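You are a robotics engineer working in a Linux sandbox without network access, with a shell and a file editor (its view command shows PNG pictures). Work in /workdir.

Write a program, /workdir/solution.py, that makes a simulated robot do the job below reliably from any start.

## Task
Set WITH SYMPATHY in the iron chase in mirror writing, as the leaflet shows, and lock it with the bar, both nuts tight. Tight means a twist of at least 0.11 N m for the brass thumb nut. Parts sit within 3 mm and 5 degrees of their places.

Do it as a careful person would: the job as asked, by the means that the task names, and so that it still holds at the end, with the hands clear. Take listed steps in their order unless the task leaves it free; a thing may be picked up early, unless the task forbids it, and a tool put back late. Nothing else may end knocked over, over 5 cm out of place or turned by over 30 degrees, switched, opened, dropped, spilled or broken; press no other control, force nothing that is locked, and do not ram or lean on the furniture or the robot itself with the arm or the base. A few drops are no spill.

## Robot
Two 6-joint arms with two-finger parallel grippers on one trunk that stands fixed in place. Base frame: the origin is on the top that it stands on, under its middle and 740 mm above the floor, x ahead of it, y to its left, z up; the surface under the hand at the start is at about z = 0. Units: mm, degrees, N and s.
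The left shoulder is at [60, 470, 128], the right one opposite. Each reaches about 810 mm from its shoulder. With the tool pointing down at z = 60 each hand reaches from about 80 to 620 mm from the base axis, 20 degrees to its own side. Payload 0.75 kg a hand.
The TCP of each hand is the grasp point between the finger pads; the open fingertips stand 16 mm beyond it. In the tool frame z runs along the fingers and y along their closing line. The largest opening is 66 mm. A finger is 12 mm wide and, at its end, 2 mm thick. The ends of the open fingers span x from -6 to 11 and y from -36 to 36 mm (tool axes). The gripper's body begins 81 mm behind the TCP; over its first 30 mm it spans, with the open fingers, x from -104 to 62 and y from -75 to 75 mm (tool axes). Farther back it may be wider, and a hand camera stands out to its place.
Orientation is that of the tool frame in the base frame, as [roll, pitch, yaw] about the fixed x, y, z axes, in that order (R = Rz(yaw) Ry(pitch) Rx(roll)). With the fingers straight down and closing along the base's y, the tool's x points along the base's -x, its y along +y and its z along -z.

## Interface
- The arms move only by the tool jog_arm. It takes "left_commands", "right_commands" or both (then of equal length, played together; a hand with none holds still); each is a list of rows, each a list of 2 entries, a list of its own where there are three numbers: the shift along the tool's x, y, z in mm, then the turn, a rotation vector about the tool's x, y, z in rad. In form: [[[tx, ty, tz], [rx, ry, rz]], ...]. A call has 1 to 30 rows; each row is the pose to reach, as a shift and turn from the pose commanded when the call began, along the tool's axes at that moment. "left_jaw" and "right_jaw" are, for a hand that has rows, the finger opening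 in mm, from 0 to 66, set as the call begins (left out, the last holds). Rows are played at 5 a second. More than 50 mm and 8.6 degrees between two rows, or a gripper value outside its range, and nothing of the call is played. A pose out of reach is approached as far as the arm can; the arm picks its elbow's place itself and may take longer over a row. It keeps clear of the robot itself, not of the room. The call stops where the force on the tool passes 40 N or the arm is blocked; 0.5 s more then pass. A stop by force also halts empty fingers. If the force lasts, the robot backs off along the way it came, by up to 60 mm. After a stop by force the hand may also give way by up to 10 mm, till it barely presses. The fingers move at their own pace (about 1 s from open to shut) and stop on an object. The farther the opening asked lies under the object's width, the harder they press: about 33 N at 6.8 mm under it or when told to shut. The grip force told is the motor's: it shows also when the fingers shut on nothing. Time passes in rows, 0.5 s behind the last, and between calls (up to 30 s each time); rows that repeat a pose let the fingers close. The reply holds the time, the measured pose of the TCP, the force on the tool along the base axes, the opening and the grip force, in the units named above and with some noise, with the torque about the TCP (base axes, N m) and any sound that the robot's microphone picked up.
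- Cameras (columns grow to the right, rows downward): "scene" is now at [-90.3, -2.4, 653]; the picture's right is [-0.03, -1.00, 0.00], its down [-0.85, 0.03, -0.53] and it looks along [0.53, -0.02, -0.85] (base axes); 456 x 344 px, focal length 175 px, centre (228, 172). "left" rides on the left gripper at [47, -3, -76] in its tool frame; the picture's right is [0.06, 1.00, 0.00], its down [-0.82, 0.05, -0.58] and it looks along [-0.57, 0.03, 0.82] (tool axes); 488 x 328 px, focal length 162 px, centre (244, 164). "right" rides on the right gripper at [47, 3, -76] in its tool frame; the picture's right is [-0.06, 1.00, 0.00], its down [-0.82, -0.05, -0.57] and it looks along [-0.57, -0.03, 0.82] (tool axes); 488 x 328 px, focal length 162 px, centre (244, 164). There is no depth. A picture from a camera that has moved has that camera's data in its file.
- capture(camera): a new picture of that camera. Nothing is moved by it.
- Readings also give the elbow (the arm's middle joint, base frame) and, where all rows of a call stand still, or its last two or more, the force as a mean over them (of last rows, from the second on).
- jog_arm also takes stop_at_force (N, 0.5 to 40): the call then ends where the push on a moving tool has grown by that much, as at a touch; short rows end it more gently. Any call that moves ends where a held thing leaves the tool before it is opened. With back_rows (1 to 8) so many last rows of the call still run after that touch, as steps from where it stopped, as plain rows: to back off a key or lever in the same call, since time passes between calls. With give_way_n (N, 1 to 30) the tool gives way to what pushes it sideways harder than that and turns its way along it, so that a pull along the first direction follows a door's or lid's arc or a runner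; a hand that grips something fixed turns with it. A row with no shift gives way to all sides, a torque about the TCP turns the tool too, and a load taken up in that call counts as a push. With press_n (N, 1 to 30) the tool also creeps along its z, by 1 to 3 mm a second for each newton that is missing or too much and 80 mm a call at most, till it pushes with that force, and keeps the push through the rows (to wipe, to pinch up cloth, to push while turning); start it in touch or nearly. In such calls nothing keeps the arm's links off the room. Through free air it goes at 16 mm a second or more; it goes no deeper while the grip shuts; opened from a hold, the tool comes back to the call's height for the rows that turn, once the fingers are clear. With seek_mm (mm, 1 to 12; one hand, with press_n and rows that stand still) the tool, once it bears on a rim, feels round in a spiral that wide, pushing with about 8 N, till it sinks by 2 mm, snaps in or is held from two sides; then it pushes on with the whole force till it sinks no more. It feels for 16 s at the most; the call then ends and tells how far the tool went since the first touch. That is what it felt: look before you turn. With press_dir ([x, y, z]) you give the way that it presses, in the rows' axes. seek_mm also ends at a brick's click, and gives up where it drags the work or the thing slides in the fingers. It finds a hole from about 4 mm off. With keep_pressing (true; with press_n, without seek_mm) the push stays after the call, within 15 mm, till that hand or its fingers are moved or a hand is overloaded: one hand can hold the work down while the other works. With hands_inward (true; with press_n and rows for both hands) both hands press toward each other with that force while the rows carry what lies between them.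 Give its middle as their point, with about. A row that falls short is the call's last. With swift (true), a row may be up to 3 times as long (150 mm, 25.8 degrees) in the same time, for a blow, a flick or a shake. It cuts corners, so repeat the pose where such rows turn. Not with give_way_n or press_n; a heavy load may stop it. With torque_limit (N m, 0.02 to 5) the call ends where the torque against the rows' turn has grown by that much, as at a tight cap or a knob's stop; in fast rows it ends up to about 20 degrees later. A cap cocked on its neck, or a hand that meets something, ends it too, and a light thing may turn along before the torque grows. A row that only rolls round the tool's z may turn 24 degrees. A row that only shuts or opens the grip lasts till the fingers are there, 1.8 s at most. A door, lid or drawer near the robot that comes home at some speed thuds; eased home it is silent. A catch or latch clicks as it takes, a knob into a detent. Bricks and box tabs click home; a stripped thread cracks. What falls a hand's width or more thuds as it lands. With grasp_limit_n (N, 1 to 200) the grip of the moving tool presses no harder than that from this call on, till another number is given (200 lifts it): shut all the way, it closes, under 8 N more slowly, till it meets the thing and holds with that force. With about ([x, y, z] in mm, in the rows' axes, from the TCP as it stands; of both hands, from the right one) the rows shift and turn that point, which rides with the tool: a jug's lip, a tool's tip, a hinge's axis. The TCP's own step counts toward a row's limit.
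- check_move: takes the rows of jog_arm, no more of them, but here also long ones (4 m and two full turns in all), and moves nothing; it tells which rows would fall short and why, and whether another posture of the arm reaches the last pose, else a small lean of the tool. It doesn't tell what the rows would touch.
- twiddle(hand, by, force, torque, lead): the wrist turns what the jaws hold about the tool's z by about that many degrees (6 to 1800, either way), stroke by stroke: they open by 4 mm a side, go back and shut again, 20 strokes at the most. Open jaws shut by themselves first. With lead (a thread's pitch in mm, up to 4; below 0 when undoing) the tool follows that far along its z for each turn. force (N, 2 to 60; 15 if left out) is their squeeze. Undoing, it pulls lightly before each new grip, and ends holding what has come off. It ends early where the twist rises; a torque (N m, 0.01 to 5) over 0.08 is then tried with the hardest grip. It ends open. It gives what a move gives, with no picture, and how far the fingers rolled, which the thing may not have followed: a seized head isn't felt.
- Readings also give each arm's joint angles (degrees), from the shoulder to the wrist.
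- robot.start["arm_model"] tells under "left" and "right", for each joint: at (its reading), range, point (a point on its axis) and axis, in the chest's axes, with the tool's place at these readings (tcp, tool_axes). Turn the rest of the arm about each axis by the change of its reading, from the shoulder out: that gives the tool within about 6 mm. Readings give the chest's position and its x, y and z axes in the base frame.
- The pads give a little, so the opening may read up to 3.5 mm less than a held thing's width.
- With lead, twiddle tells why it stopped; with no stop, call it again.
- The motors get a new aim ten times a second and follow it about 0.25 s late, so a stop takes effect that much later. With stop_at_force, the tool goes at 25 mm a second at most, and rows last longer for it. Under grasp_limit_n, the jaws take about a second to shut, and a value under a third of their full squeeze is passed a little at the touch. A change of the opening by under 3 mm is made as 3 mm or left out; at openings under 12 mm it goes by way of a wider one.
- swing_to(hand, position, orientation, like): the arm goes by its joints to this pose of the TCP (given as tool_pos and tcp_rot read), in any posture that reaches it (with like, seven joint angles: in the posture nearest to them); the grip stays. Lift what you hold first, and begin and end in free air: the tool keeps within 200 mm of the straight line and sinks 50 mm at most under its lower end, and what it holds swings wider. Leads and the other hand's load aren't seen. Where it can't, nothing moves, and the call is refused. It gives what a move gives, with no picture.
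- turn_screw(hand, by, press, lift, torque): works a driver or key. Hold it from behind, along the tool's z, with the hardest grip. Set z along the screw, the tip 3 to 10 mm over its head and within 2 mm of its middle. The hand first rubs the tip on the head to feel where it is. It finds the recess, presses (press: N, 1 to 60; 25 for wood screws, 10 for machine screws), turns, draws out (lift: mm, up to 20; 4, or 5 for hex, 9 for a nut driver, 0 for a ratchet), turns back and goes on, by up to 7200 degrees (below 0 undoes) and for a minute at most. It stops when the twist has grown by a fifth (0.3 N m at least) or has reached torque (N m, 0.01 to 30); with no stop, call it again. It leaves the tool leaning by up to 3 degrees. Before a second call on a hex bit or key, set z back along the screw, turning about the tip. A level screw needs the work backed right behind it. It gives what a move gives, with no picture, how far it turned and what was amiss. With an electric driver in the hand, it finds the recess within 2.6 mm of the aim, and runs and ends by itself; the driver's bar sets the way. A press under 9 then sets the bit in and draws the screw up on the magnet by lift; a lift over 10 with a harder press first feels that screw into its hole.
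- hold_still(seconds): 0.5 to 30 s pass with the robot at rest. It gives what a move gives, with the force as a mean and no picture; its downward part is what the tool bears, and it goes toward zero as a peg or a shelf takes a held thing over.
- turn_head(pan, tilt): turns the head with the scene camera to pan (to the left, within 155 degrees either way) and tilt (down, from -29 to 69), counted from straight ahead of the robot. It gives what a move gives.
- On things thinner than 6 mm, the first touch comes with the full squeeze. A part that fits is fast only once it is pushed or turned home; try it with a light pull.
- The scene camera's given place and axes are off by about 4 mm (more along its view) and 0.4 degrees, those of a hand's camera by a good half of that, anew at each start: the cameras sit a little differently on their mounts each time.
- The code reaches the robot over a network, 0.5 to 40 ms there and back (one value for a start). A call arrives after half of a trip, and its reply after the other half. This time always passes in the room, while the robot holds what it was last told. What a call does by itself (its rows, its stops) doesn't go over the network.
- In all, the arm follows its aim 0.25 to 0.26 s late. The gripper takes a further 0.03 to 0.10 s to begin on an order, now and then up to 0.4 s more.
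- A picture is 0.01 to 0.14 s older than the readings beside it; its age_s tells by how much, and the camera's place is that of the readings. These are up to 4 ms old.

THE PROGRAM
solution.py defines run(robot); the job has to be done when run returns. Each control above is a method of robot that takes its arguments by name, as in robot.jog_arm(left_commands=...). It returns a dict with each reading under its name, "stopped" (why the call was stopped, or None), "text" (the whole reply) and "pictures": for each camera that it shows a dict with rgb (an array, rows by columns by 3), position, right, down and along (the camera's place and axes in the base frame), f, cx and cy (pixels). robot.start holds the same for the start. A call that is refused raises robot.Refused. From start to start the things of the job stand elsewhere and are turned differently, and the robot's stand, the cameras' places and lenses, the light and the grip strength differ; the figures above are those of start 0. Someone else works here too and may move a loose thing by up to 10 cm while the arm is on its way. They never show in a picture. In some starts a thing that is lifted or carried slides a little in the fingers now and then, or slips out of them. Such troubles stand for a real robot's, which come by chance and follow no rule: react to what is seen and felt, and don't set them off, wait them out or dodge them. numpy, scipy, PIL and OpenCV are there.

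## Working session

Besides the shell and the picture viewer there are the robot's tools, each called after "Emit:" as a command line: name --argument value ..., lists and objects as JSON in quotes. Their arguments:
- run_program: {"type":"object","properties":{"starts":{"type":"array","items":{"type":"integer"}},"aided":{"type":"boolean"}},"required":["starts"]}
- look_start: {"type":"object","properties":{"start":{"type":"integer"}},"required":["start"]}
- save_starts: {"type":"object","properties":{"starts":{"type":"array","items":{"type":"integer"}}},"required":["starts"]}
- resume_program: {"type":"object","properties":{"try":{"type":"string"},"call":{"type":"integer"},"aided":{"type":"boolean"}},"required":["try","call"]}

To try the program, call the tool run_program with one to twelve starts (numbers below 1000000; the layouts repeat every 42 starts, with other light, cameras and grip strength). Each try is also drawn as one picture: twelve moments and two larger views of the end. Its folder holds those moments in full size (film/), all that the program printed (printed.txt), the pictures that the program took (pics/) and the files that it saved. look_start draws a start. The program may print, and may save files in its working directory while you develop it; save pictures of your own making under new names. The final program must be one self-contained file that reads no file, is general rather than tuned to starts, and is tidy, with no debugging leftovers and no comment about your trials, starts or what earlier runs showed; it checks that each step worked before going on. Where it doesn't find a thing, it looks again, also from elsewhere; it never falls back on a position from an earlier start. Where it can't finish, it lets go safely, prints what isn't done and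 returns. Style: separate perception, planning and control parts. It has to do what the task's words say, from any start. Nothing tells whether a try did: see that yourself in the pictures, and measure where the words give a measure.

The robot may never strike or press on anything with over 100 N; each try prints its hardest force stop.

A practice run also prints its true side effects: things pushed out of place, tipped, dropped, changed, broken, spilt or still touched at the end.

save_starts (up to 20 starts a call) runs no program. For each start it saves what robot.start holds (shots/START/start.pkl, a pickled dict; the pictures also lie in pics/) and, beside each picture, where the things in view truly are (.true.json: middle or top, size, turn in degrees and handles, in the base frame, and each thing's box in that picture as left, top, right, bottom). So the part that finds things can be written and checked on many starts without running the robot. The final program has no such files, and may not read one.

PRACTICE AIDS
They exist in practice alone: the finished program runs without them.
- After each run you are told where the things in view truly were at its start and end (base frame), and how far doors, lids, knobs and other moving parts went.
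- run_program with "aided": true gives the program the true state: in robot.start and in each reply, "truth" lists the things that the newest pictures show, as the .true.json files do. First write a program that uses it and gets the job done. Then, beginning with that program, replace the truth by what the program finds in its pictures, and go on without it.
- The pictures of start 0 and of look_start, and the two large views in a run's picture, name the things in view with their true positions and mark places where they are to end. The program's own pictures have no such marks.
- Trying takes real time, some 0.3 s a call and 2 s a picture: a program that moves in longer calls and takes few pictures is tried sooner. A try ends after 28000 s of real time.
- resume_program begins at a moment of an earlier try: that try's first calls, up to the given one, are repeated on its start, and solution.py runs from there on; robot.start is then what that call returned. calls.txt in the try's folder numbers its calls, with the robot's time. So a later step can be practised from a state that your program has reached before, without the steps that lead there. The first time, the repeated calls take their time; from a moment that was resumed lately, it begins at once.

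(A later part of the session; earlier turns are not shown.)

```bash
cd /workdir; cat src/30*
```

```text
# ======================================================================================================
# Perception: cameras and the mat
# ======================================================================================================

def reported_pose(picture):
    left, _, right = np.linalg.svd(np.array([picture['right'], picture['down'], picture['along']]).T)
    return pose(left @ right, picture['position'])


class View:
    """A picture with its camera's pose and lens (focal length and centre)."""

    def __init__(self, rgb, frame, lens):
        self.rgb, self.frame, self.lens = rgb, frame, np.array(lens, float)
        smooth = cv2.GaussianBlur(rgb.astype(np.float32), (0, 0), 1.0) + 4
        red, green, blue = np.moveaxis(smooth, -1, 0)
        self.green = (green > 1.25 * red) & (green > 1.02 * blue) & (green > 25)
        self.pale = (smooth.min(-1) > 0.72 * smooth.max(-1)) & (green > 85)

    def rays(self, pixels):
        flat = (pixels - self.lens[1:]) / self.lens[0]
        return np.concatenate([flat, np.ones(flat.shape[:-1] + (1,))], -1)

    def on_level(self, pixels, height):
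        rays = self.rays(pixels) @ self.frame[:3, :3].T
        reach = (height - self.frame[2, 3]) / np.minimum(rays[..., 2], -1e-3)
        return self.frame[:3, 3] + rays * reach[..., None]

    def project(self, points):
        local = (points - self.frame[:3, 3]) @ self.frame[:3, :3]
        return self.lens[1:] + self.lens[0] * local[..., :2] / np.maximum(local[..., 2:], 0.1)

    def colour_cast(self):
        """The gains of red, green and blue that give the mat its true colour; None without enough mat."""
        mat = self.rgb[::3, ::3][self.green[::3, ::3]] + 2.0
        return np.exp([-0.42, 0, -0.21]) / np.median(mat / mat[:, 1:2], axis=0) if len(mat) > 800 else None

    def classify(self, balance, mount, opening):
        """Labels each pixel by its colour, and as hidden where the fingers are."""
        self.balance = balance
        smooth = (cv2.GaussianBlur(self.rgb.astype(np.float32), (0, 0), 0.8) + 2) * np.float32(balance)
        red, yellow = np.log(smooth[..., 0] / smooth[..., 1]), np.log(smooth[..., 1] / smooth[..., 2])
        warm = red + 0.12 * np.maximum(yellow, 0) > 0.1
        labels = np.where(red < -0.2, MAT, PLAIN).astype(np.uint8)
        corners = self.frame[:3, :3].T @ (np.c_[rectangle(*MAT_HALF - 3), [MAT_TOP] * 4] - self.frame[:3, 3]).T
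        rays = self.rays(lattice(np.arange(0.0, labels.shape[1], 4), np.arange(0.0, labels.shape[0], 4)) + 2)
        over_mat = (rays @ np.cross(corners.T, np.roll(corners.T, -1, axis=0)).T > 0).all(1)
        over_mat = cv2.resize(np.uint8(over_mat).reshape(-1, labels.shape[0] // 4).T, labels.shape[::-1])
        labels[(labels == PLAIN) & (over_mat > 0)] = STEEL
        labels[warm] = WOOD
        labels[ndimage.binary_fill_holes(warm) & ~warm & (red > -0.1) & (cv2.blur(np.float32(warm), (21, 21)) > 0.4)] = WOOD
        labels[(red > -0.15) & (yellow > np.interp(smooth[..., 1], (160, 215, 240), (0.68, 0.55, 0.17)))] = BRASS
        for side in (-1, 1):
            outline = np.int32(self.project(apply(self.frame @ inverse(mount), (FINGER + (0, opening / 2, 0)) * (1, side, 1))))
            cv2.fillPoly(labels, [outline], HIDDEN)
            cv2.polylines(labels, [outline], True, HIDDEN, 5)
        labels[:2] = labels[-2:] = labels[:, :2] = labels[:, -2:] = HIDDEN
        self.labels, self.yellow = labels, np.int8(np.clip(100 * yellow, -120, 120))
        del self.green, self.pale

    def labels_at(self, points, image=None):
        columns, rows = np.clip(self.project(points), 0, np.array(self.labels.shape[::-1]) - 1).astype(int).T
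        return (self.labels if image is None else image)[rows, columns]


def mat_misfit(view, mats, stride):
    """For each mat pose (x, y, yaw): how many pixels are green beside that mat or pale upon it."""
    rows, columns = np.mgrid[0:view.green.shape[0]:stride, 0:view.green.shape[1]:stride].reshape(2, -1)
    points = view.on_level(np.c_[columns, rows] + 0.5, MAT_TOP)
    near = np.linalg.norm(points - view.frame[:3, 3], axis=1) < 2.8 * view.frame[2, 3]
    green, pale = points[near & view.green[rows, columns]], points[near & view.pale[rows, columns]]

    def beyond(some, mat):
        return (np.abs((some[:, :2] - mat[:2]) @ rz(mat[2])[:2, :2]) - MAT_HALF).max(1, initial=-1e3)

    return np.array([(beyond(green, mat) > 1).sum() + (beyond(pale, mat) < -1).sum() for mat in mats])


def find_mat(picture):
    """The mat's frame in the robot's base frame, from a scene picture; None if it isn't in view."""
    view = View(picture['rgb'], reported_pose(picture), (picture['f'], picture['cx'], picture['cy']))
    solid = cv2.morphologyEx(view.green.astype(np.uint8), cv2.MORPH_OPEN, np.ones((3, 3), np.uint8))
    labels, count = ndimage.label(ndimage.binary_dilation(solid, iterations=4))
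    if count == 0:
        return None
    rows, columns = np.nonzero(solid * (labels == np.bincount(labels[solid > 0]).argmax()))
    if len(rows) < 2500:
        return None
    points = view.on_level(np.c_[columns, rows] + 0.5, MAT_TOP)[:, :2]
    corners = cv2.boxPoints(cv2.minAreaRect(points.astype(np.float32)))
    across = min(corners[1] - corners[0], corners[2] - corners[1], key=np.linalg.norm)
    mat = np.r_[corners.mean(0), np.arctan(across[1] / across[0])]
    for step in (32, 16, 8, 4, 2, 2, 1):
        choices = mat + lattice(*[(0, -1, 1)] * 3) * [step / 2, step, step / 800]
        mat = choices[mat_misfit(view, choices, 1).argmin()]
    return pose(rz(mat[2]), (mat[0], mat[1], 0))


class GridFit:
    """Finds a hand camera's pose from the lines printed on the mat."""

    def __init__(self, view):
        self.view = view
        grey = view.rgb.astype(np.float32) @ np.float32([0.3, 0.5, 0.2])
        grey = np.log(cv2.GaussianBlur(grey, (0, 0), 1.1) + 4)
        gx, gy = cv2.Sobel(grey, -1, 1, 0) / 8, cv2.Sobel(grey, -1, 0, 1) / 8
        xx, yy, xy = (cv2.Sobel(grey, -1, *order) / 4 for order in ((2, 0), (0, 2), (1, 1)))
        ridge = np.maximum(np.hypot((xx - yy) / 2, xy) - (xx + yy) / 2, 0)
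        angle = np.arctan2(cv2.GaussianBlur(-xy * ridge, (0, 0), 2),
                           cv2.GaussianBlur((yy - xx) / 2 * ridge, (0, 0), 2)) / 2
        nx, ny = np.cos(angle), np.sin(angle)
        crest = -(xx * nx * nx + 2 * xy * nx * ny + yy * ny * ny)
        offset = (gx * nx + gy * ny) / np.maximum(crest, 1e-6)
        inner = cv2.erode(view.green.astype(np.uint8), np.ones((9, 9), np.uint8))
        crest = (crest * inner * (np.abs(offset) < 0.6))[2:-2, 2:-2]
        rows, columns = np.nonzero(crest > 0.004)
        order = np.argsort(-crest[rows, columns])[:2000]
        self.weight = np.minimum(crest[rows, columns][order] / 0.03, 1)
        at = (rows[order] + 2, columns[order] + 2)
        self.pixels = np.c_[at[1] + offset[at] * nx[at], at[0] + offset[at] * ny[at]] + 0.5
        self.tangents = np.c_[ny[at], -nx[at]]

    def _marks(self):
        """Each mark's ray, the axis that its line crosses, its place on that axis and its weight."""
        view = self.view
        points = view.on_level(self.pixels, MAT_TOP)
        along = np.abs(unit(view.on_level(self.pixels + self.tangents, MAT_TOP) - points))
        axis = (along[:, 0] > along[:, 1]).astype(int)
        near = np.linalg.norm(points - view.frame[:3, 3], axis=1) < 3.2 * (view.frame[2, 3] - MAT_TOP)
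        weight = self.weight * near * (along.max(1) > 0.93)
        return view.rays(self.pixels), axis, points[np.arange(len(axis)), axis], weight

    def search(self, angle, depth):
        """Turns and lifts the camera, within these bounds, till the marks fall on a regular grid."""
        frame = self.view.frame
        rays, axis, _, weight = self._marks()
        rays = unit(rays) @ frame[:3, :3].T
        used = np.nonzero((weight > 0) & (rays[:, 2] < -0.45))[0][:600]
        rays, axis, weight = rays[used].astype(np.float32), axis[used], weight[used].astype(np.float32)
        height = frame[2, 3] - MAT_TOP
        count = int(np.ceil(angle / (np.clip(200 / height, 0.8, 1.4) * DEG)))
        turns = lattice(*[np.linspace(-angle, angle, 2 * count + 1)] * 3)
        turns = Rotation.from_rotvec(turns[np.linalg.norm(turns, axis=1) <= 1.2 * angle]).as_matrix()
        turned = rays @ turns.astype(np.float32).transpose(0, 2, 1)
        slope = np.where(axis == 0, turned[..., 0], turned[..., 1]) / -turned[..., 2]
        families = np.c_[weight * (axis == 0), weight * (axis == 1)]
        lifts = np.linspace(-depth, depth, 2 * int(np.ceil(depth / 4)) + 1)
        scores = []
        for lift in lifts:
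            phase = slope * np.float32((height + lift) * 2 * np.pi / GRID_PITCH)
            scores.append(np.hypot(np.cos(phase) @ families, np.sin(phase) @ families).sum(1))
        i, j = np.unravel_index(np.argmax(scores), (len(lifts), len(turns)))
        self.view.frame = pose(turns[j] @ frame[:3, :3], frame[:3, 3] + lifts[i] * UP)

    def choose_cell(self, expected, spread):
        """Slides the camera onto the grid; the mat's outline and the expected place say which cell."""
        _, axis, place, weight = self._marks()
        wave = -weight * np.exp(2j * np.pi * place / GRID_PITCH)
        slide = np.array([-np.angle(wave[axis == k].sum()) for k in (0, 1)]) * GRID_PITCH / (2 * np.pi)
        slides = slide + lattice(*[(-GRID_PITCH, 0, GRID_PITCH)] * 2)
        cost = mat_misfit(self.view, np.c_[-slides, np.zeros(len(slides))], 4) / 4
        cost = cost + (((self.view.frame[:2, 3] + slides - expected[:2, 3]) / spread) ** 2).sum(1) / 2
        self.view.frame = shift(*slides[cost.argmin()]) @ self.view.frame

    def refine(self, expected, covariance):
        """Fits the pose. Returns the number of marks that fit and their information on pose and lens."""
        view, prior = self.view, np.linalg.inv(covariance)
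        for width in (2.5, 1.5, 1.0, 0.7, 0.5, 0.5):
            rays, axis, place, weight = self._marks()
            rotation, origin, each = view.frame[:3, :3], view.frame[:3, 3], np.arange(len(axis))
            normal = np.zeros_like(rays)
            normal[each, axis] = origin[2] - MAT_TOP
            normal[:, 2] = (np.floor(place / GRID_PITCH) + 0.5) * GRID_PITCH - origin[axis]
            local, outer = normal @ rotation, rays @ rotation.T
            scale = view.lens[0] / np.hypot(local[:, 0], local[:, 1])
            error = scale * (local * rays).sum(1)
            slopes = np.zeros((len(axis), 9))
            slopes[each, axis] = -outer[:, 2]
            slopes[:, 2] = outer[each, axis]
            slopes[:, 3:6] = np.cross(outer, normal)
            slopes[:, 6:] = -np.c_[(local[:, :2] * rays[:, :2]).sum(1), local[:, :2]] / view.lens[0]
            slopes *= scale[:, None]
            trust = weight / (1 + (error / width) ** 2) ** 2 / 0.6 ** 2
            information = slopes.T @ (slopes * trust[:, None])
            pull = prior @ difference(expected, view.frame) - slopes[:, :6].T @ (trust * error)
            view.frame = nudged(view.frame, np.linalg.solve(information[:6, :6] + prior, pull))
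        fitting = (weight > 0) & (np.abs(error) < 0.7)
        share = weight[fitting].sum() / max(weight.sum(), 1e-9)
        count = min((fitting & (axis == 0)).sum(), (fitting & (axis == 1)).sum()) if share > 0.5 else 0
        lens_pull = -slopes[:, 6:].T @ (trust * error)
        return count, information, lens_pull


class Calibration:
    """Learns from hand pictures where an arm's tool and camera truly are for given joint readings."""

    OFFSETS, GAINS, BASE, MOUNT, LENS = slice(0, 6), slice(6, 12), slice(12, 18), slice(18, 24), slice(24, 27)
    SPREAD = np.r_[np.array([1.2, 0.8, 0.8, 3, 2, 2.5]) * DEG, [0.003] * 6, [8, 8, 2], np.array([0.25, 0.25, 0.4]) * DEG,
                   [2.5] * 3, [0.25 * DEG] * 3, [1.2, 0.7, 0.7]]
    SCATTER = np.diag(np.r_[[0.4] * 3, [0.12 * DEG] * 3] ** 2)

    def __init__(self, chain, base, mount, lens, posture):
        self.chain, self.posture = chain, posture
        self.given_base, self.given_mount, self.given_lens = base @ shift(*chain.shoulder), mount, np.array(lens)
        self.values = np.zeros(len(self.SPREAD))
        self.covariance = np.diag(self.SPREAD ** 2)
        self.sightings, self.finger_sightings, self.casts = [], [], []
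        self._unpack()

    def _unpack(self):
        self.shoulder = nudged(self.given_base, self.values[self.BASE])
        self.base = self.shoulder @ shift(*-self.chain.shoulder)
        self.mount = nudged(self.given_mount, self.values[self.MOUNT])
        self.lens = self.given_lens + self.values[self.LENS]

    def _true_joints(self, joints):
        return joints + self.values[self.OFFSETS] + self.values[self.GAINS] * (joints - self.posture)

    def tool(self, joints):
        return self.base @ self.chain.forward(self._true_joints(joints))

    def joints(self, tool):
        """The readings at which the tool truly has this pose."""
        true, gains = self.chain.solve(inverse(self.base) @ tool), self.values[self.GAINS]
        return (true - self.values[self.OFFSETS] + gains * self.posture) / (1 + gains)

    def _camera(self, joints):
        """The camera's pose, and how it and the lens change with each of the values."""
        tool, axes, pivots = self.chain.links(self._true_joints(joints))
        tool, axes, pivots = self.base @ tool, axes @ self.base[:3, :3].T, apply(self.base, pivots)
        camera = tool @ self.mount
        slopes = np.zeros((9, len(self.values)))
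        slopes[:6, self.OFFSETS] = np.c_[np.cross(axes, camera[:3, 3] - pivots), axes].T
        slopes[:6, self.GAINS] = slopes[:6, self.OFFSETS] * (joints - self.posture)
        slopes[:6, self.BASE] = np.eye(6)
        slopes[:3, 15:18] = np.cross(np.eye(3), camera[:3, 3] - self.shoulder[:3, 3]).T
        slopes[:6, self.MOUNT] = np.kron(np.eye(2), tool[:3, :3])
        slopes[6:, self.LENS] = np.eye(3)
        return camera, slopes

    def _solve(self):
        information = np.diag(self.SPREAD ** -2)
        pull = -information @ self.values
        for joints, frame, lens, weight in self.sightings:
            camera, slopes = self._camera(joints)
            error = np.r_[difference(frame, camera), lens - self.lens]
            weighted = slopes.T @ weight / (1 + error @ weight @ error / 40)
            information, pull = information + weighted @ slopes, pull + weighted @ error
        for fingers, weight in self.finger_sightings:
            seen = self.mount @ fingers
            slopes = np.zeros((6, len(self.values)))
            slopes[:, self.MOUNT] = np.eye(6)
            slopes[:3, 21:24] = np.cross(np.eye(3), seen[:3, 3] - self.mount[:3, 3]).T
            information = information + slopes.T @ weight @ slopes
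            pull = pull + slopes.T @ weight @ difference(np.eye(4), seen)
        self.covariance = np.linalg.inv(information)
        self.values = self.values + self.covariance @ pull
        self._unpack()

    def _find_fingers(self, view, opening):
        """Learns how the camera sits on the hand from the outline of the empty fingers."""
        inside = View(view.rgb, self.mount, self.lens)
        inside.labels, inside.balance = np.full(view.rgb.shape[:2], PLAIN), np.ones(3)
        reaches = (2.5, 1.5) if self.finger_sightings else (14, 10, 6, 4, 2.5, 1.5)
        fingers = fit_edges(Part(fingers_shape(opening), np.eye(4)), [inside], [], reaches, [4] * 3 + [0.4 * DEG] * 3)
        if fingers.match > 0.6:
            scatter = 0.3 * np.linalg.pinv(fingers.information) + np.diag([0.3] * 3 + [0.8 * DEG] * 3) ** 2
            self.finger_sightings.append((inverse(self.mount) @ fingers.frame, np.linalg.inv(scatter)))
            self._solve()

    def _place(self, view, covariance, learn):
        spread, expected = np.sqrt(np.diag(covariance)), view.frame
        grid = GridFit(view)
        if len(grid.pixels) < 100:
            return False
        if spread[3:].max() > 0.3 * DEG:
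            grid.search(min(3.5 * spread[3:].max(), 8 * DEG), min(3.5 * spread[2], 24))
        grid.choose_cell(expected, spread[:2] + 1)
        count, information, lens_pull = grid.refine(expected, 4 * covariance)
        error = difference(view.frame, expected)
        if count < 40 or error @ np.linalg.solve(covariance, error) > 70:
            view.frame = expected
            return False
        if learn and count >= 100 and len(self.sightings) < 45:
            measured = np.linalg.inv(information + np.diag([1e-3] * 6 + [0.02] * 3))
            step = measured[:, 6:] @ lens_pull
            measured[:6, :6] += self.SCATTER
            self.sightings.append((view.joints, nudged(view.frame, step), view.lens + step[6:], np.linalg.inv(measured)))
            for _ in range(6 if len(self.sightings) < 6 else 1):
                self._solve()
        return True

    def locate(self, picture, opening, learn=True):
        """Makes a labelled view of a hand picture, placed by the mat's grid where enough of that is seen."""
        view = View(picture['rgb'], None, self.lens)
        view.calibration, view.picture, view.opening = self, picture, opening
        if learn and opening > 45 and len(self.finger_sightings) < 12:
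            self._find_fingers(view, opening)
        view.joints = self.chain.solve(reported_pose(picture) @ inverse(self.given_mount))
        view.frame, slopes = self._camera(view.joints)
        view.located = self._place(view, (slopes @ self.covariance @ slopes.T)[:6, :6] + 2 * self.SCATTER, learn)
        self.casts += [cast for cast in [view.colour_cast()] if cast is not None]
        view.classify(np.median(self.casts or [np.ones(3)], axis=0), self.mount, opening)
        return view
```

```bash
cd /workdir; cat src/40*
```

```text
# ======================================================================================================
# Perception: the parts
# ======================================================================================================

RANDOM = np.random.default_rng(0)
FLAT = (3, 3, 1e-3, 1e-5, 1e-5, 0.15)
CUBE_TURNS = Rotation.create_group('O').as_matrix().round()


def screened(eye, points, solids):
    """Which of the points lie behind one of the solids, seen from the eye."""
    if not len(solids) or not len(points):
        return np.zeros(len(points), bool)
    frames, halves = np.array([frame for frame, _ in solids]), np.array([half - 0.6 for _, half in solids])[:, None]
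    start = (eye - frames[:, None, :3, 3]) @ frames[:, :3, :3]
    pace = 1 / ((points - eye) @ frames[:, :3, :3] + 1e-9)
    first, second = (-halves - start) * pace, (halves - start) * pace
    enter, leave = np.minimum(first, second).max(-1), np.maximum(first, second).min(-1)
    return ((enter < leave) & (enter < 1) & (leave > 0)).any(0)


def views_of(views, points, count):
    """The views that show most of these points, and show them largest."""
    merit = [(view.labels_at(points) != HIDDEN).mean() / np.linalg.norm(points.mean(0) - view.frame[:3, 3]) ** 2
             for view in views]
    return [views[index] for index in np.argsort(merit)[::-1][:count] if merit[index] > 1 / 600 ** 2]


def visible_edges(view, edges, frame, solids):
    toward = unit(apply(inverse(frame), view.frame[:3, 3]) - edges[:, :3])
    facing = np.minimum((edges[:, 6:9] * toward).sum(1), (edges[:, 9:12] * toward).sum(1))
    edges = edges[facing > edges[:, 18]]
    points = apply(frame, edges[:, :3])
    return edges[(view.labels_at(points) != HIDDEN) & ~screened(view.frame[:3, 3], points, solids)]


def find_edges(view, edges, frame, reach):
    """Searches across each edge's image. Returns the normals, the offsets found, their clarity and weight."""
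    points = apply(frame, edges[:, :3])
    pixels = view.project(points)
    along = 10 * (view.project(points + 0.1 * edges[:, 3:6] @ frame[:3, :3].T) - pixels)
    outward = view.project(points + 0.1 * edges[:, 12:15] @ frame[:3, :3].T) - pixels
    tangent = unit(along)
    normal = tangent[:, ::-1] * (1, -1)
    normal *= np.where((normal * outward).sum(1, keepdims=True) < 0, -1, 1)
    offsets = np.arange(-reach - 1.5, reach + 1.6, 0.5)
    profile = 0
    for aside in (-0.8, 0, 0.8):
        at = ((pixels + aside * tangent - 0.5)[:, None] + normal[:, None] * offsets[:, None]).astype(np.float32)
        profile = profile + cv2.remap(view.rgb, at, None, cv2.INTER_CUBIC, borderMode=cv2.BORDER_REPLICATE) / 3
    step = (profile[:, :-4] - profile[:, 4:]) * view.balance
    size = np.linalg.norm(step, axis=-1)
    clarity = size / np.sqrt(profile[:, 2:-2].mean(-1) + 20)
    peak = (size[:, 1:-1] >= size[:, :-2]) & (size[:, 1:-1] > size[:, 2:])
    tinted = (step[:, 1:-1] * edges[:, None, 15:18]).sum(-1) >= -0.03 * size[:, 1:-1]
    merit = np.sqrt(clarity[:, 1:-1]) * peak * tinted / (1 + (offsets[3:-3] / reach) ** 2)
    each, best = np.arange(len(edges)), merit.argmax(1) + 1
    before, top, after = (size[each, best + k] for k in (-1, 0, 1))
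    found = offsets[best + 2] + 0.25 * np.clip((after - before) / np.maximum(2 * top - before - after, 1e-6), -1, 1)
    clarity = np.clip(clarity[each, best] / 1.2, 0, 1) ** 2 * (merit.max(1) > 0)
    return normal, (pixels * normal).sum(1) + found, clarity, np.minimum(np.linalg.norm(along, axis=1) / 3, 1)


def fit_edges(part, views, solids, reaches, spread=(5, 5, 5, 0.2, 0.2, 0.2), axes=np.eye(3)):
    """Moves a part till its edges lie on those in the views; spread tells how far, along and about the axes."""
    start, axes = part.frame, np.kron(np.eye(2), axes)
    prior = axes @ np.diag(np.array(spread, float) ** -2) @ axes.T
    own = part.solids() if len(part.shape.boxes) > 1 else []
    shown = [(view, visible_edges(view, part.shape.edges, start, solids + own)) for view in views]
    shown = [(view, edges) for view, edges in shown if len(edges)]
    part.match = part.gain = part.support = 0.0
    if not shown:
        return part
    local = np.vstack([edges[:, :3] for _, edges in shown])
    cameras = np.concatenate([np.tile(view.frame, (len(edges), 1, 1)) for view, edges in shown])
    lenses = np.vstack([np.tile(view.lens, (len(edges), 1)) for view, edges in shown])
    for reach in reaches:
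        normal, target, clarity, weight = map(np.concatenate, zip(*[
            find_edges(view, edges, part.frame, reach) for view, edges in shown]))
        plane = np.c_[normal * lenses[:, :1], (normal * lenses[:, 1:]).sum(1) - target]
        plane = np.einsum('nij,nj->ni', cameras[:, :3, :3], plane)
        for width in (reach / 2, reach / 3, reach / 4):
            points = apply(part.frame, local)
            sight = points - cameras[:, :3, 3]
            slope = plane / (sight * cameras[:, :3, 2]).sum(1, keepdims=True)
            error, slope = (slope * sight).sum(1), np.c_[slope, np.cross(points - part.centre, slope)]
            trust = weight * clarity / (1 + (error / width) ** 2) ** 2
            information = slope.T @ (slope * trust[:, None])
            pull = prior @ difference(start, part.frame) - slope.T @ (trust * error)
            part.frame = nudged(part.frame, np.linalg.solve(information + prior, pull))
    matched = weight * clarity / (1 + (error / 0.7) ** 4)
    part.support, part.information = weight.sum(), information
    part.match, part.gain = matched.sum() / (part.support + 3), matched.sum() - 0.4 * part.support
    return part


def box_rotations(boxes):
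    tilts = Rotation.from_rotvec(np.c_[boxes[:, 4:6], np.zeros(len(boxes))])
    return (tilts * Rotation.from_rotvec(boxes[:, 3:4] * UP)).as_matrix()


class Silhouettes:
    """Rates boxes (x, y, foot, yaw, two tilts, half size) by the area of one colour that their images cover."""

    SIGNS = lattice(*[(-1, 1)] * 3)
    # Each face's corners, in the order in which they run round it as seen from outside.
    FACES = np.array([[0, 1, 3, 2], [0, 4, 5, 1], [0, 2, 6, 4], [4, 6, 7, 5], [2, 3, 7, 6], [1, 5, 7, 3]])
    EDGES = np.array([pair for pair in itertools.combinations(range(8), 2) if pair[0] ^ pair[1] in (1, 2, 4)])

    def __init__(self, views, worth, place, known=()):
        self.views, self.sums = views, []
        for view in views:
            area, taken = np.float32(worth)[view.labels], np.zeros_like(view.labels)
            for part in known:
                cv2.fillConvexPoly(taken, cv2.convexHull(np.int32(np.clip(view.project(part.corners), -2e3, 2e3))), 1)
            sums = np.cumsum(cv2.GaussianBlur(np.where(taken, np.minimum(area, 0), area), (0, 0), 1), axis=1)
            sums -= sums[:, int(np.clip(view.project(place)[0], 0, sums.shape[1] - 1)), None]
            sight = place - view.frame[:3, 3]
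            self.sums.append(sums * np.float32(150 * (sight @ view.frame[:3, 2]) ** 3 / (sight @ sight) / view.lens[0] ** 2))
        rounds = [set(zip(face, np.roll(face, -1))) for face in self.FACES]
        self.sense = np.array([[((b, a) in sides) - ((a, b) in sides) for a, b in self.EDGES] for sides in rounds])

    def rate(self, boxes):
        rotations, halves = box_rotations(boxes), boxes[:, 6:]
        centres = boxes[:, :3] + (np.abs(rotations[:, 2]) * halves).sum(1, keepdims=True) * UP
        corners = centres[:, None] + (self.SIGNS * halves[:, None]) @ rotations.transpose(0, 2, 1)
        count = 6 if halves.max() < 30 else 16
        places, total = ((np.arange(count) + 0.5) / count)[:, None], 0
        for view, sums in zip(self.views, self.sums):
            eye = np.einsum('nj,nji->ni', view.frame[:3, 3] - centres, rotations)
            outline = np.c_[eye < -halves, eye > halves] @ self.sense
            pixels = view.project(corners)
            start, run = pixels[:, self.EDGES[:, 0]], pixels[:, self.EDGES[:, 1]] - pixels[:, self.EDGES[:, 0]]
            at = np.clip(start[:, :, None] + run[:, :, None] * places - (1, 0.5), -9, 999).astype(np.float32)
            values = cv2.remap(sums, at.reshape(len(boxes), -1, 2), None, cv2.INTER_LINEAR, borderMode=cv2.BORDER_REPLICATE)
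            area = (values.reshape(len(boxes), 12, count).mean(2) * run[..., 1] * outline).sum(1)
            total = total + area * (((corners - view.frame[:3, 3]) @ view.frame[:3, 2]).min(1) > 20)
        return total / len(self.views)

    def search(self, boxes, spread, penalty=lambda boxes: 0, rounds=14):
        for index in range(rounds + 1):
            best = boxes[np.argsort(penalty(boxes) - self.rate(boxes))[:10]]
            steps = RANDOM.normal(size=(110, 9)) * (RANDOM.random((110, 9)) < 0.6) * spread * 0.84 ** index
            boxes = np.vstack([best, best[RANDOM.integers(len(best), size=110)] + steps])
        box = best[:1]
        rotation, half = box_rotations(box)[0], box[0, 6:]
        return pose(rotation, box[0, :3] + np.abs(rotation[2]) @ half * UP), half


def block_misfit(boxes):
    """How far the sizes of boxes are from that of any block."""
    halves = boxes[:, 6:][:, list(itertools.permutations(range(3)))]
    return 4 * ((halves - np.clip(halves, (5.8, 14.9, 10.5), (22.2, 14.9, 11))) ** 2).sum(2).min(1)


def ink_on_face(views, frame, solids):
    """How much of each square millimetre of a block's glyph face looks inked, and how well it is seen."""
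    points = apply(frame, lattice(np.arange(48) - 23.5, np.arange(32) - 15.5, [BLOCK_HEIGHT / 2 - 1]))
    ink, weight = np.zeros((2, len(points)))
    for view in views:
        sight = view.frame[:3, 3] - apply(frame, UP * BLOCK_HEIGHT / 2)
        facing = unit(sight) @ frame[:3, 2]
        if facing > 0.25:
            seen = np.nonzero(view.labels_at(points) == WOOD)[0]
            seen = seen[~screened(view.frame[:3, 3], points[seen], solids)]
            sharpness = (facing * 150 / np.linalg.norm(sight)) ** 2
            ink[seen] += sharpness * np.clip(1 - view.labels_at(points[seen], view.yellow) / 42, 0, 1)
            weight[seen] += sharpness
    return ink / (weight + 1e-9), weight / (weight + 0.3)


def legibility(part, views, solids):
    """How much of a block's glyph is seen where it should be: near 1 for all, 0 or less for none."""
    (ink, weight), glyph = ink_on_face(views, part.frame, solids), part.shape.ink
    return weight @ (glyph * (2 * ink - glyph)) / (glyph @ glyph)


def read_block(views, frame, half, solids, count=4):
    """The likeliest blocks to fill a box, by its size and the glyph seen on one of its faces."""
    ranked = []
    for rotation in CUBE_TURNS:
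        size, turned = np.abs(rotation.T @ half), frame @ pose(rotation)
        misfits = {shape: 3 * ((size - shape.half + 0.8 * UP) ** 2).sum() for shape in BLOCKS.values()}
        if min(misfits.values()) < 45:
            turned = turned @ shift(z=0.8)
            ink, weight = ink_on_face(views, turned, solids)
            ranked += [(misfit - weight @ (shape.ink * (2 * ink - shape.ink)) + 0.01 * lean(turned), shape, turned)
                       for shape, misfit in misfits.items()]
    return [Part(shape, turned) for _, shape, turned in sorted(ranked, key=lambda entry: entry[0])[:count]]


def occupancy(views, points, colours):
    """For each point, the share of its views that show each of the colours there, and how many views it has."""
    votes, seen = np.zeros((len(colours), len(points))), np.zeros(len(points))
    for view in views:
        sight = view.frame[:3, 3] - points
        steep = np.nonzero(sight[:, 2] > 0.5 * np.linalg.norm(sight, axis=1))[0]
        labels = view.labels_at(points[steep])
        seen[steep] += labels != HIDDEN
        votes[:, steep] += labels == np.array(colours)[:, None]
    return votes / np.maximum(seen, 1), seen


def footprint_fits(cells, half, pitch):
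    """For each cell, how well a part's footprint there fits the occupied cells, and at which yaw."""
    reach = int(np.hypot(*half[:2]) / pitch) + 3
    offsets = lattice(*[np.arange(-reach, reach + 1) * pitch] * 2)
    yaws = np.arange(0, np.pi, 4 * DEG) if half.max() > 30 else [0]
    fits = []
    for yaw in yaws:
        beyond = (np.abs(offsets @ rz(yaw)[:2, :2]) - half[:2]).max(1).reshape(2 * reach + 1, -1)
        inside, around = beyond <= 0, (beyond > 4) & (beyond < 12)
        kernel = inside / inside.sum() - (0.7 if half.max() > 30 else 0.3) * around / around.sum()
        fits.append(cv2.filter2D(cells, -1, np.float32(kernel), borderType=cv2.BORDER_CONSTANT))
    return np.max(fits, 0), np.array(yaws)[np.argmax(fits, 0)]


class Bench:
    """The parts as last seen."""

    PITCH = 4.0
    WORTH = {WOOD: (0, -1, -1, -1, 1, -0.3), BRASS: (0, -0.6, -1, -1, -0.2, 1), STEEL: (0, -1, 0, 1, 0, 0)}

    def __init__(self):
        self.parts = []

    def of(self, shape):
        return [part for part in self.parts if part.shape is shape]

    @property
    def chase(self):
        return self.of(CHASE)[0]

    def solids(self, centre, radius, but=None):
        near = [part for part in self.parts if part is not but
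                and np.linalg.norm(part.centre - centre) < radius + np.linalg.norm(part.shape.half)]
        return [MAT_SOLID] + [solid for part in near for solid in part.solids()]

    def around(self, part, but=None):
        return self.solids(part.centre, np.linalg.norm(part.shape.half) + 25, but or part)

    def level(self, places, chase=True):
        """The height of the table, the mat or the chase's floor at these places."""
        height = MAT_TOP * (np.abs(places[..., :2]) < MAT_HALF + 1).all(-1)
        for part in self.of(CHASE) * chase:
            inside = (np.abs((places[..., :2] - part.centre[:2]) @ part.frame[:2, :2]) < CHASE_HALF[:2]).all(-1)
            height = np.where(inside, part.centre[2] + CHASE_FLOOR, height)
        return height

    def _laid_flat(self, shape, frame):
        """The part lying on the face that is nearly down in this pose; None if there is no such face."""
        axis = np.abs(frame[2, :3]).argmax()
        upright = frame[:3, axis] * np.sign(frame[2, axis])
        gap = self.level(frame[:3, 3], shape is not CHASE) + shape.half[axis] - frame[2, 3]
        if np.delete(np.abs(frame[2, :3]) * shape.half, axis).max() > 2.6 + shape.half.max() / 35 or abs(gap) > 5:
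            return None
        return Part(shape, nudged(frame, np.r_[gap * UP, np.cross(upright, UP)]))

    def fit(self, part, views, reaches=(4, 2.5, 1.5), but=None):
        """Fits a part to the views: lying flat if it seems to, else freely."""
        solids, start = self.around(part, but), part.frame
        fit_edges(part, views, solids, reaches, (3, 3, 1.5, 0.04, 0.04, 0.2) if part.flat else (4, 4, 4, 0.2, 0.2, 0.2))
        part.frame, part.flat, part.views = settled(part.shape, part.frame), False, views
        for frame, near in ((part.frame, (2, 1.5)), (start, reaches)):
            flat = None if part.flat else self._laid_flat(part.shape, frame)
            if flat and fit_edges(flat, views, solids, near, FLAT).match > 0.85 * part.match:
                part.frame, part.match, part.gain, part.flat = flat.frame, flat.match, flat.gain, True
        part.sure = part.match > 0.55 and (part.sure or part.shape.name not in BLOCKS)
        return part

    def refit(self, part, views):
        """Fits a part that may have slid a little: from its pose, and from places round that if need be."""
        starts = [part.frame] + [shift(*spot) @ part.frame for radius in (2.5, 5.5) for spot in circle(radius, 6)]
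        tries = [self.fit(Part(part.shape, part.frame), views, (5, 3, 2, 1.5), part)]
        if tries[0].match < 0.65:
            tries += [self.fit(Part(part.shape, start), views, but=part) for start in starts]
        best = max(tries, key=lambda found: found.gain)
        part.frame, part.flat, part.views, part.match, part.gain = best.frame, best.flat, views, best.match, best.gain
        part.sure = best.sure or part.sure and best.match > 0.55
        return part

    def track(self, part, view):
        """Fits a part to a new view, starting from where it was. Returns how far off that was, None if it's gone."""
        spread = FLAT if part.flat else (2.5, 2.5, 1.2, 0.05, 0.05, 0.1)
        found = fit_edges(Part(part.shape, part.frame), [view], self.around(part), (4, 2.5, 1.5), spread)
        self.last = found  #dev
        if found.match < np.clip(0.6 * part.match, 0.38, 0.5):
            return None
        moved = np.linalg.norm(found.corners - part.corners, axis=1).max()
        part.frame, part.views = found.frame, part.views[-7:] * int(moved < 2.5) + [view]
        return moved

    def read_again(self, part):
        """Reads a block anew from its views. True if it is the same block, lying the same way."""
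        found = self.best_block(part.views, part.frame, part.shape.half, part)
        if found is None:
            return True
        same = found.shape is part.shape and any(
            np.linalg.norm(difference(found.frame @ turned, part.frame)[3:]) < 0.5 for turned in symmetries(part.shape))
        say('    read', same, desc(found))  #dev
        if not same and found.gain > fit_edges(Part(part.shape, part.frame), part.views, self.around(part), (1.5,)).gain:
            self.parts[self.parts.index(part)] = found
            return False
        part.sure = found.sure and same
        return True

    def move(self, part, frame):
        """Gives a part a new pose; the chase takes along what is set in it."""
        for other in self.parts if part.shape is CHASE else ():
            if other.set:
                other.frame = frame @ inverse(part.frame) @ other.frame
        part.frame = frame

    def best_block(self, views, frame, half, but=None):
        solids = self.solids(frame[:3, 3], 50, but)
        choices = [self.fit(choice, views, but=but) for choice in read_block(views, frame, half, solids)]
        if not choices:
            return None
        block = max(choices, key=lambda part: part.gain)
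        block.sure = block.match > 0.55 and legibility(block, views, solids) > 0.5
        return block

    def find_block(self, views, place):
        silhouettes = Silhouettes(views, self.WORTH[WOOD], place, [
            part for part in self.parts if part.shape.colour == WOOD and part.sure
            and np.linalg.norm(part.centre - place) < 35 + part.shape.half.max()])
        boxes = np.r_[place[:2], self.level(place), 0, 0, 0, 13, 13, 12] + RANDOM.uniform(-1, 1, (400, 9)) * (
            7, 7, 0, np.pi / 4, 0, 0, 7, 7, 4)
        spread = np.array([3, 3, 0, 0.2, 0, 0, 2, 2, 2])
        found = [self.best_block(views, *silhouettes.search(boxes, spread, block_misfit))]
        for _ in range(2):
            if found[-1] is None or found[-1].match < 0.6:
                boxes[:, 2:6] = RANDOM.uniform(-1, 1, (400, 4)) * (8, np.pi, 0.6, 0.6) + (5, 0, 0, 0)
                spread[2:6] = 3, 0.25, 0.25, 0.25
                found.append(self.best_block(views, *silhouettes.search(boxes, spread, block_misfit, 20)))
        return max(filter(None, found), key=lambda part: part.gain, default=None)

    def find_other(self, shape, views, place, yaw):
        ground = self.level(place, shape is not CHASE)
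        box, spread = np.r_[place[:2], ground, yaw, 0, 0, shape.half], np.array([3, 3, 0, 0.03, 0, 0, 0, 0, 0])
        if shape is NUT:
            box[2], box[6:], spread[2] = ground + 8, (10, 10, 5.5), 3
        frame, _ = Silhouettes(views, self.WORTH[shape.colour], place).search(box[None], spread, rounds=8)
        if shape is CHASE:
            stances = [np.eye(3), rz(np.pi)]
        elif shape is NUT:
            stances = [np.eye(3), rx(np.pi)] + [rz(angle * DEG) @ ry(np.pi / 2) for angle in range(0, 360, 30)]
        else:
            stances = [np.eye(3), ry(np.pi / 2)]
        found = []
        for stance in stances:
            centre = *frame[:2, 3], ground + np.abs(stance[2]) @ shape.half
            start = pose(frame[:3, :3] @ stance, centre) @ shift(z=-3 * (shape is NUT and abs(stance[2, 2]) < 0.5))
            found.append(self.fit(Part(shape, start), views))
        say('     stances', *[f'{part.gain:.0f}' for part in found])  #dev
        return max(found, key=lambda part: part.gain)

    def has_room(self, part):
        """Whether a part can be there: it neither floats nor lies in another."""
        others = [other for other in self.parts if other is not part]
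        inside = any((np.abs(apply(inverse(other.frame), part.centre)) < other.shape.half + 3).all()
                     for other in others if other.shape is not CHASE)
        return not inside and clearance(part.frame, load_points(part.shape, np.eye(4)), self.around(part)) < 7

    def discover(self, views, low, high):
        """Adds the parts that the views show between two corners and that aren't known yet."""
        axes = [np.arange(a, b, self.PITCH) for a, b in zip(low, high)]
        places, size = lattice(*axes, [0.0]), [len(axis) for axis in axes]
        colours, ground = (STEEL, WOOD, BRASS), self.level(places, False)[:, None]
        shares = [occupancy(views, places + (ground + height) * UP, colours) for height in (5, 12, 19)]
        maps = np.max([np.clip(share * 2 - 1, 0, 1) * np.minimum(seen / 2, 1) for share, seen in shares], 0)
        on_leaflet = (np.abs(apply(inverse(LEAFLET_SOLID[0]), places + 12 * UP)) < LEAFLET_SOLID[1]).all(1)
        maps = dict(zip(colours, np.float32(maps * ~on_leaflet)))

        def covered(part, margin):
            local = apply(inverse(part.frame), places + part.centre[2] * UP)
            return (np.abs(local) < part.shape.half + margin).all(1)

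        for shape, count in ((CHASE, 1), (BAR, 1), (NUT, 2), (STRIP, 2), (None, 14)):
            cells = maps[shape.colour if shape else WOOD]
            for part in self.parts:
                cells[covered(part, 2 if part.set else 5) & (part.shape is not CHASE or shape is BAR)] = 0
            fits, yaws = footprint_fits(cells.reshape(size), shape.half if shape else np.ones(3) * 8, self.PITCH)
            fits, yaws = fits.ravel(), yaws.ravel()
            for _ in range(count + 4 if shape else 30):
                index = fits.argmax()
                if fits[index] < 0.35 or shape and len(self.of(shape)) >= count:
                    break
                place = places[index] + (ground[index] + 12) * UP
                outline = apply(pose(rz(yaws[index]), place), (shape or NUT).corners)
                chosen = views_of(views, np.vstack([outline, place]), 7)
                part = chosen and (self.find_other(shape, chosen, place, yaws[index]) if shape
                                   else self.find_block(chosen, place))
                fits[np.linalg.norm(places - places[index], axis=1) < (30 if shape else 12)] = 0
                say('   seed', shape and shape.name, place, part and desc(part))  #dev
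                if part and part.match > 0.35 and self.has_room(part):
                    self.parts.append(part)
                    fits[covered(part, 7)] = 0
```

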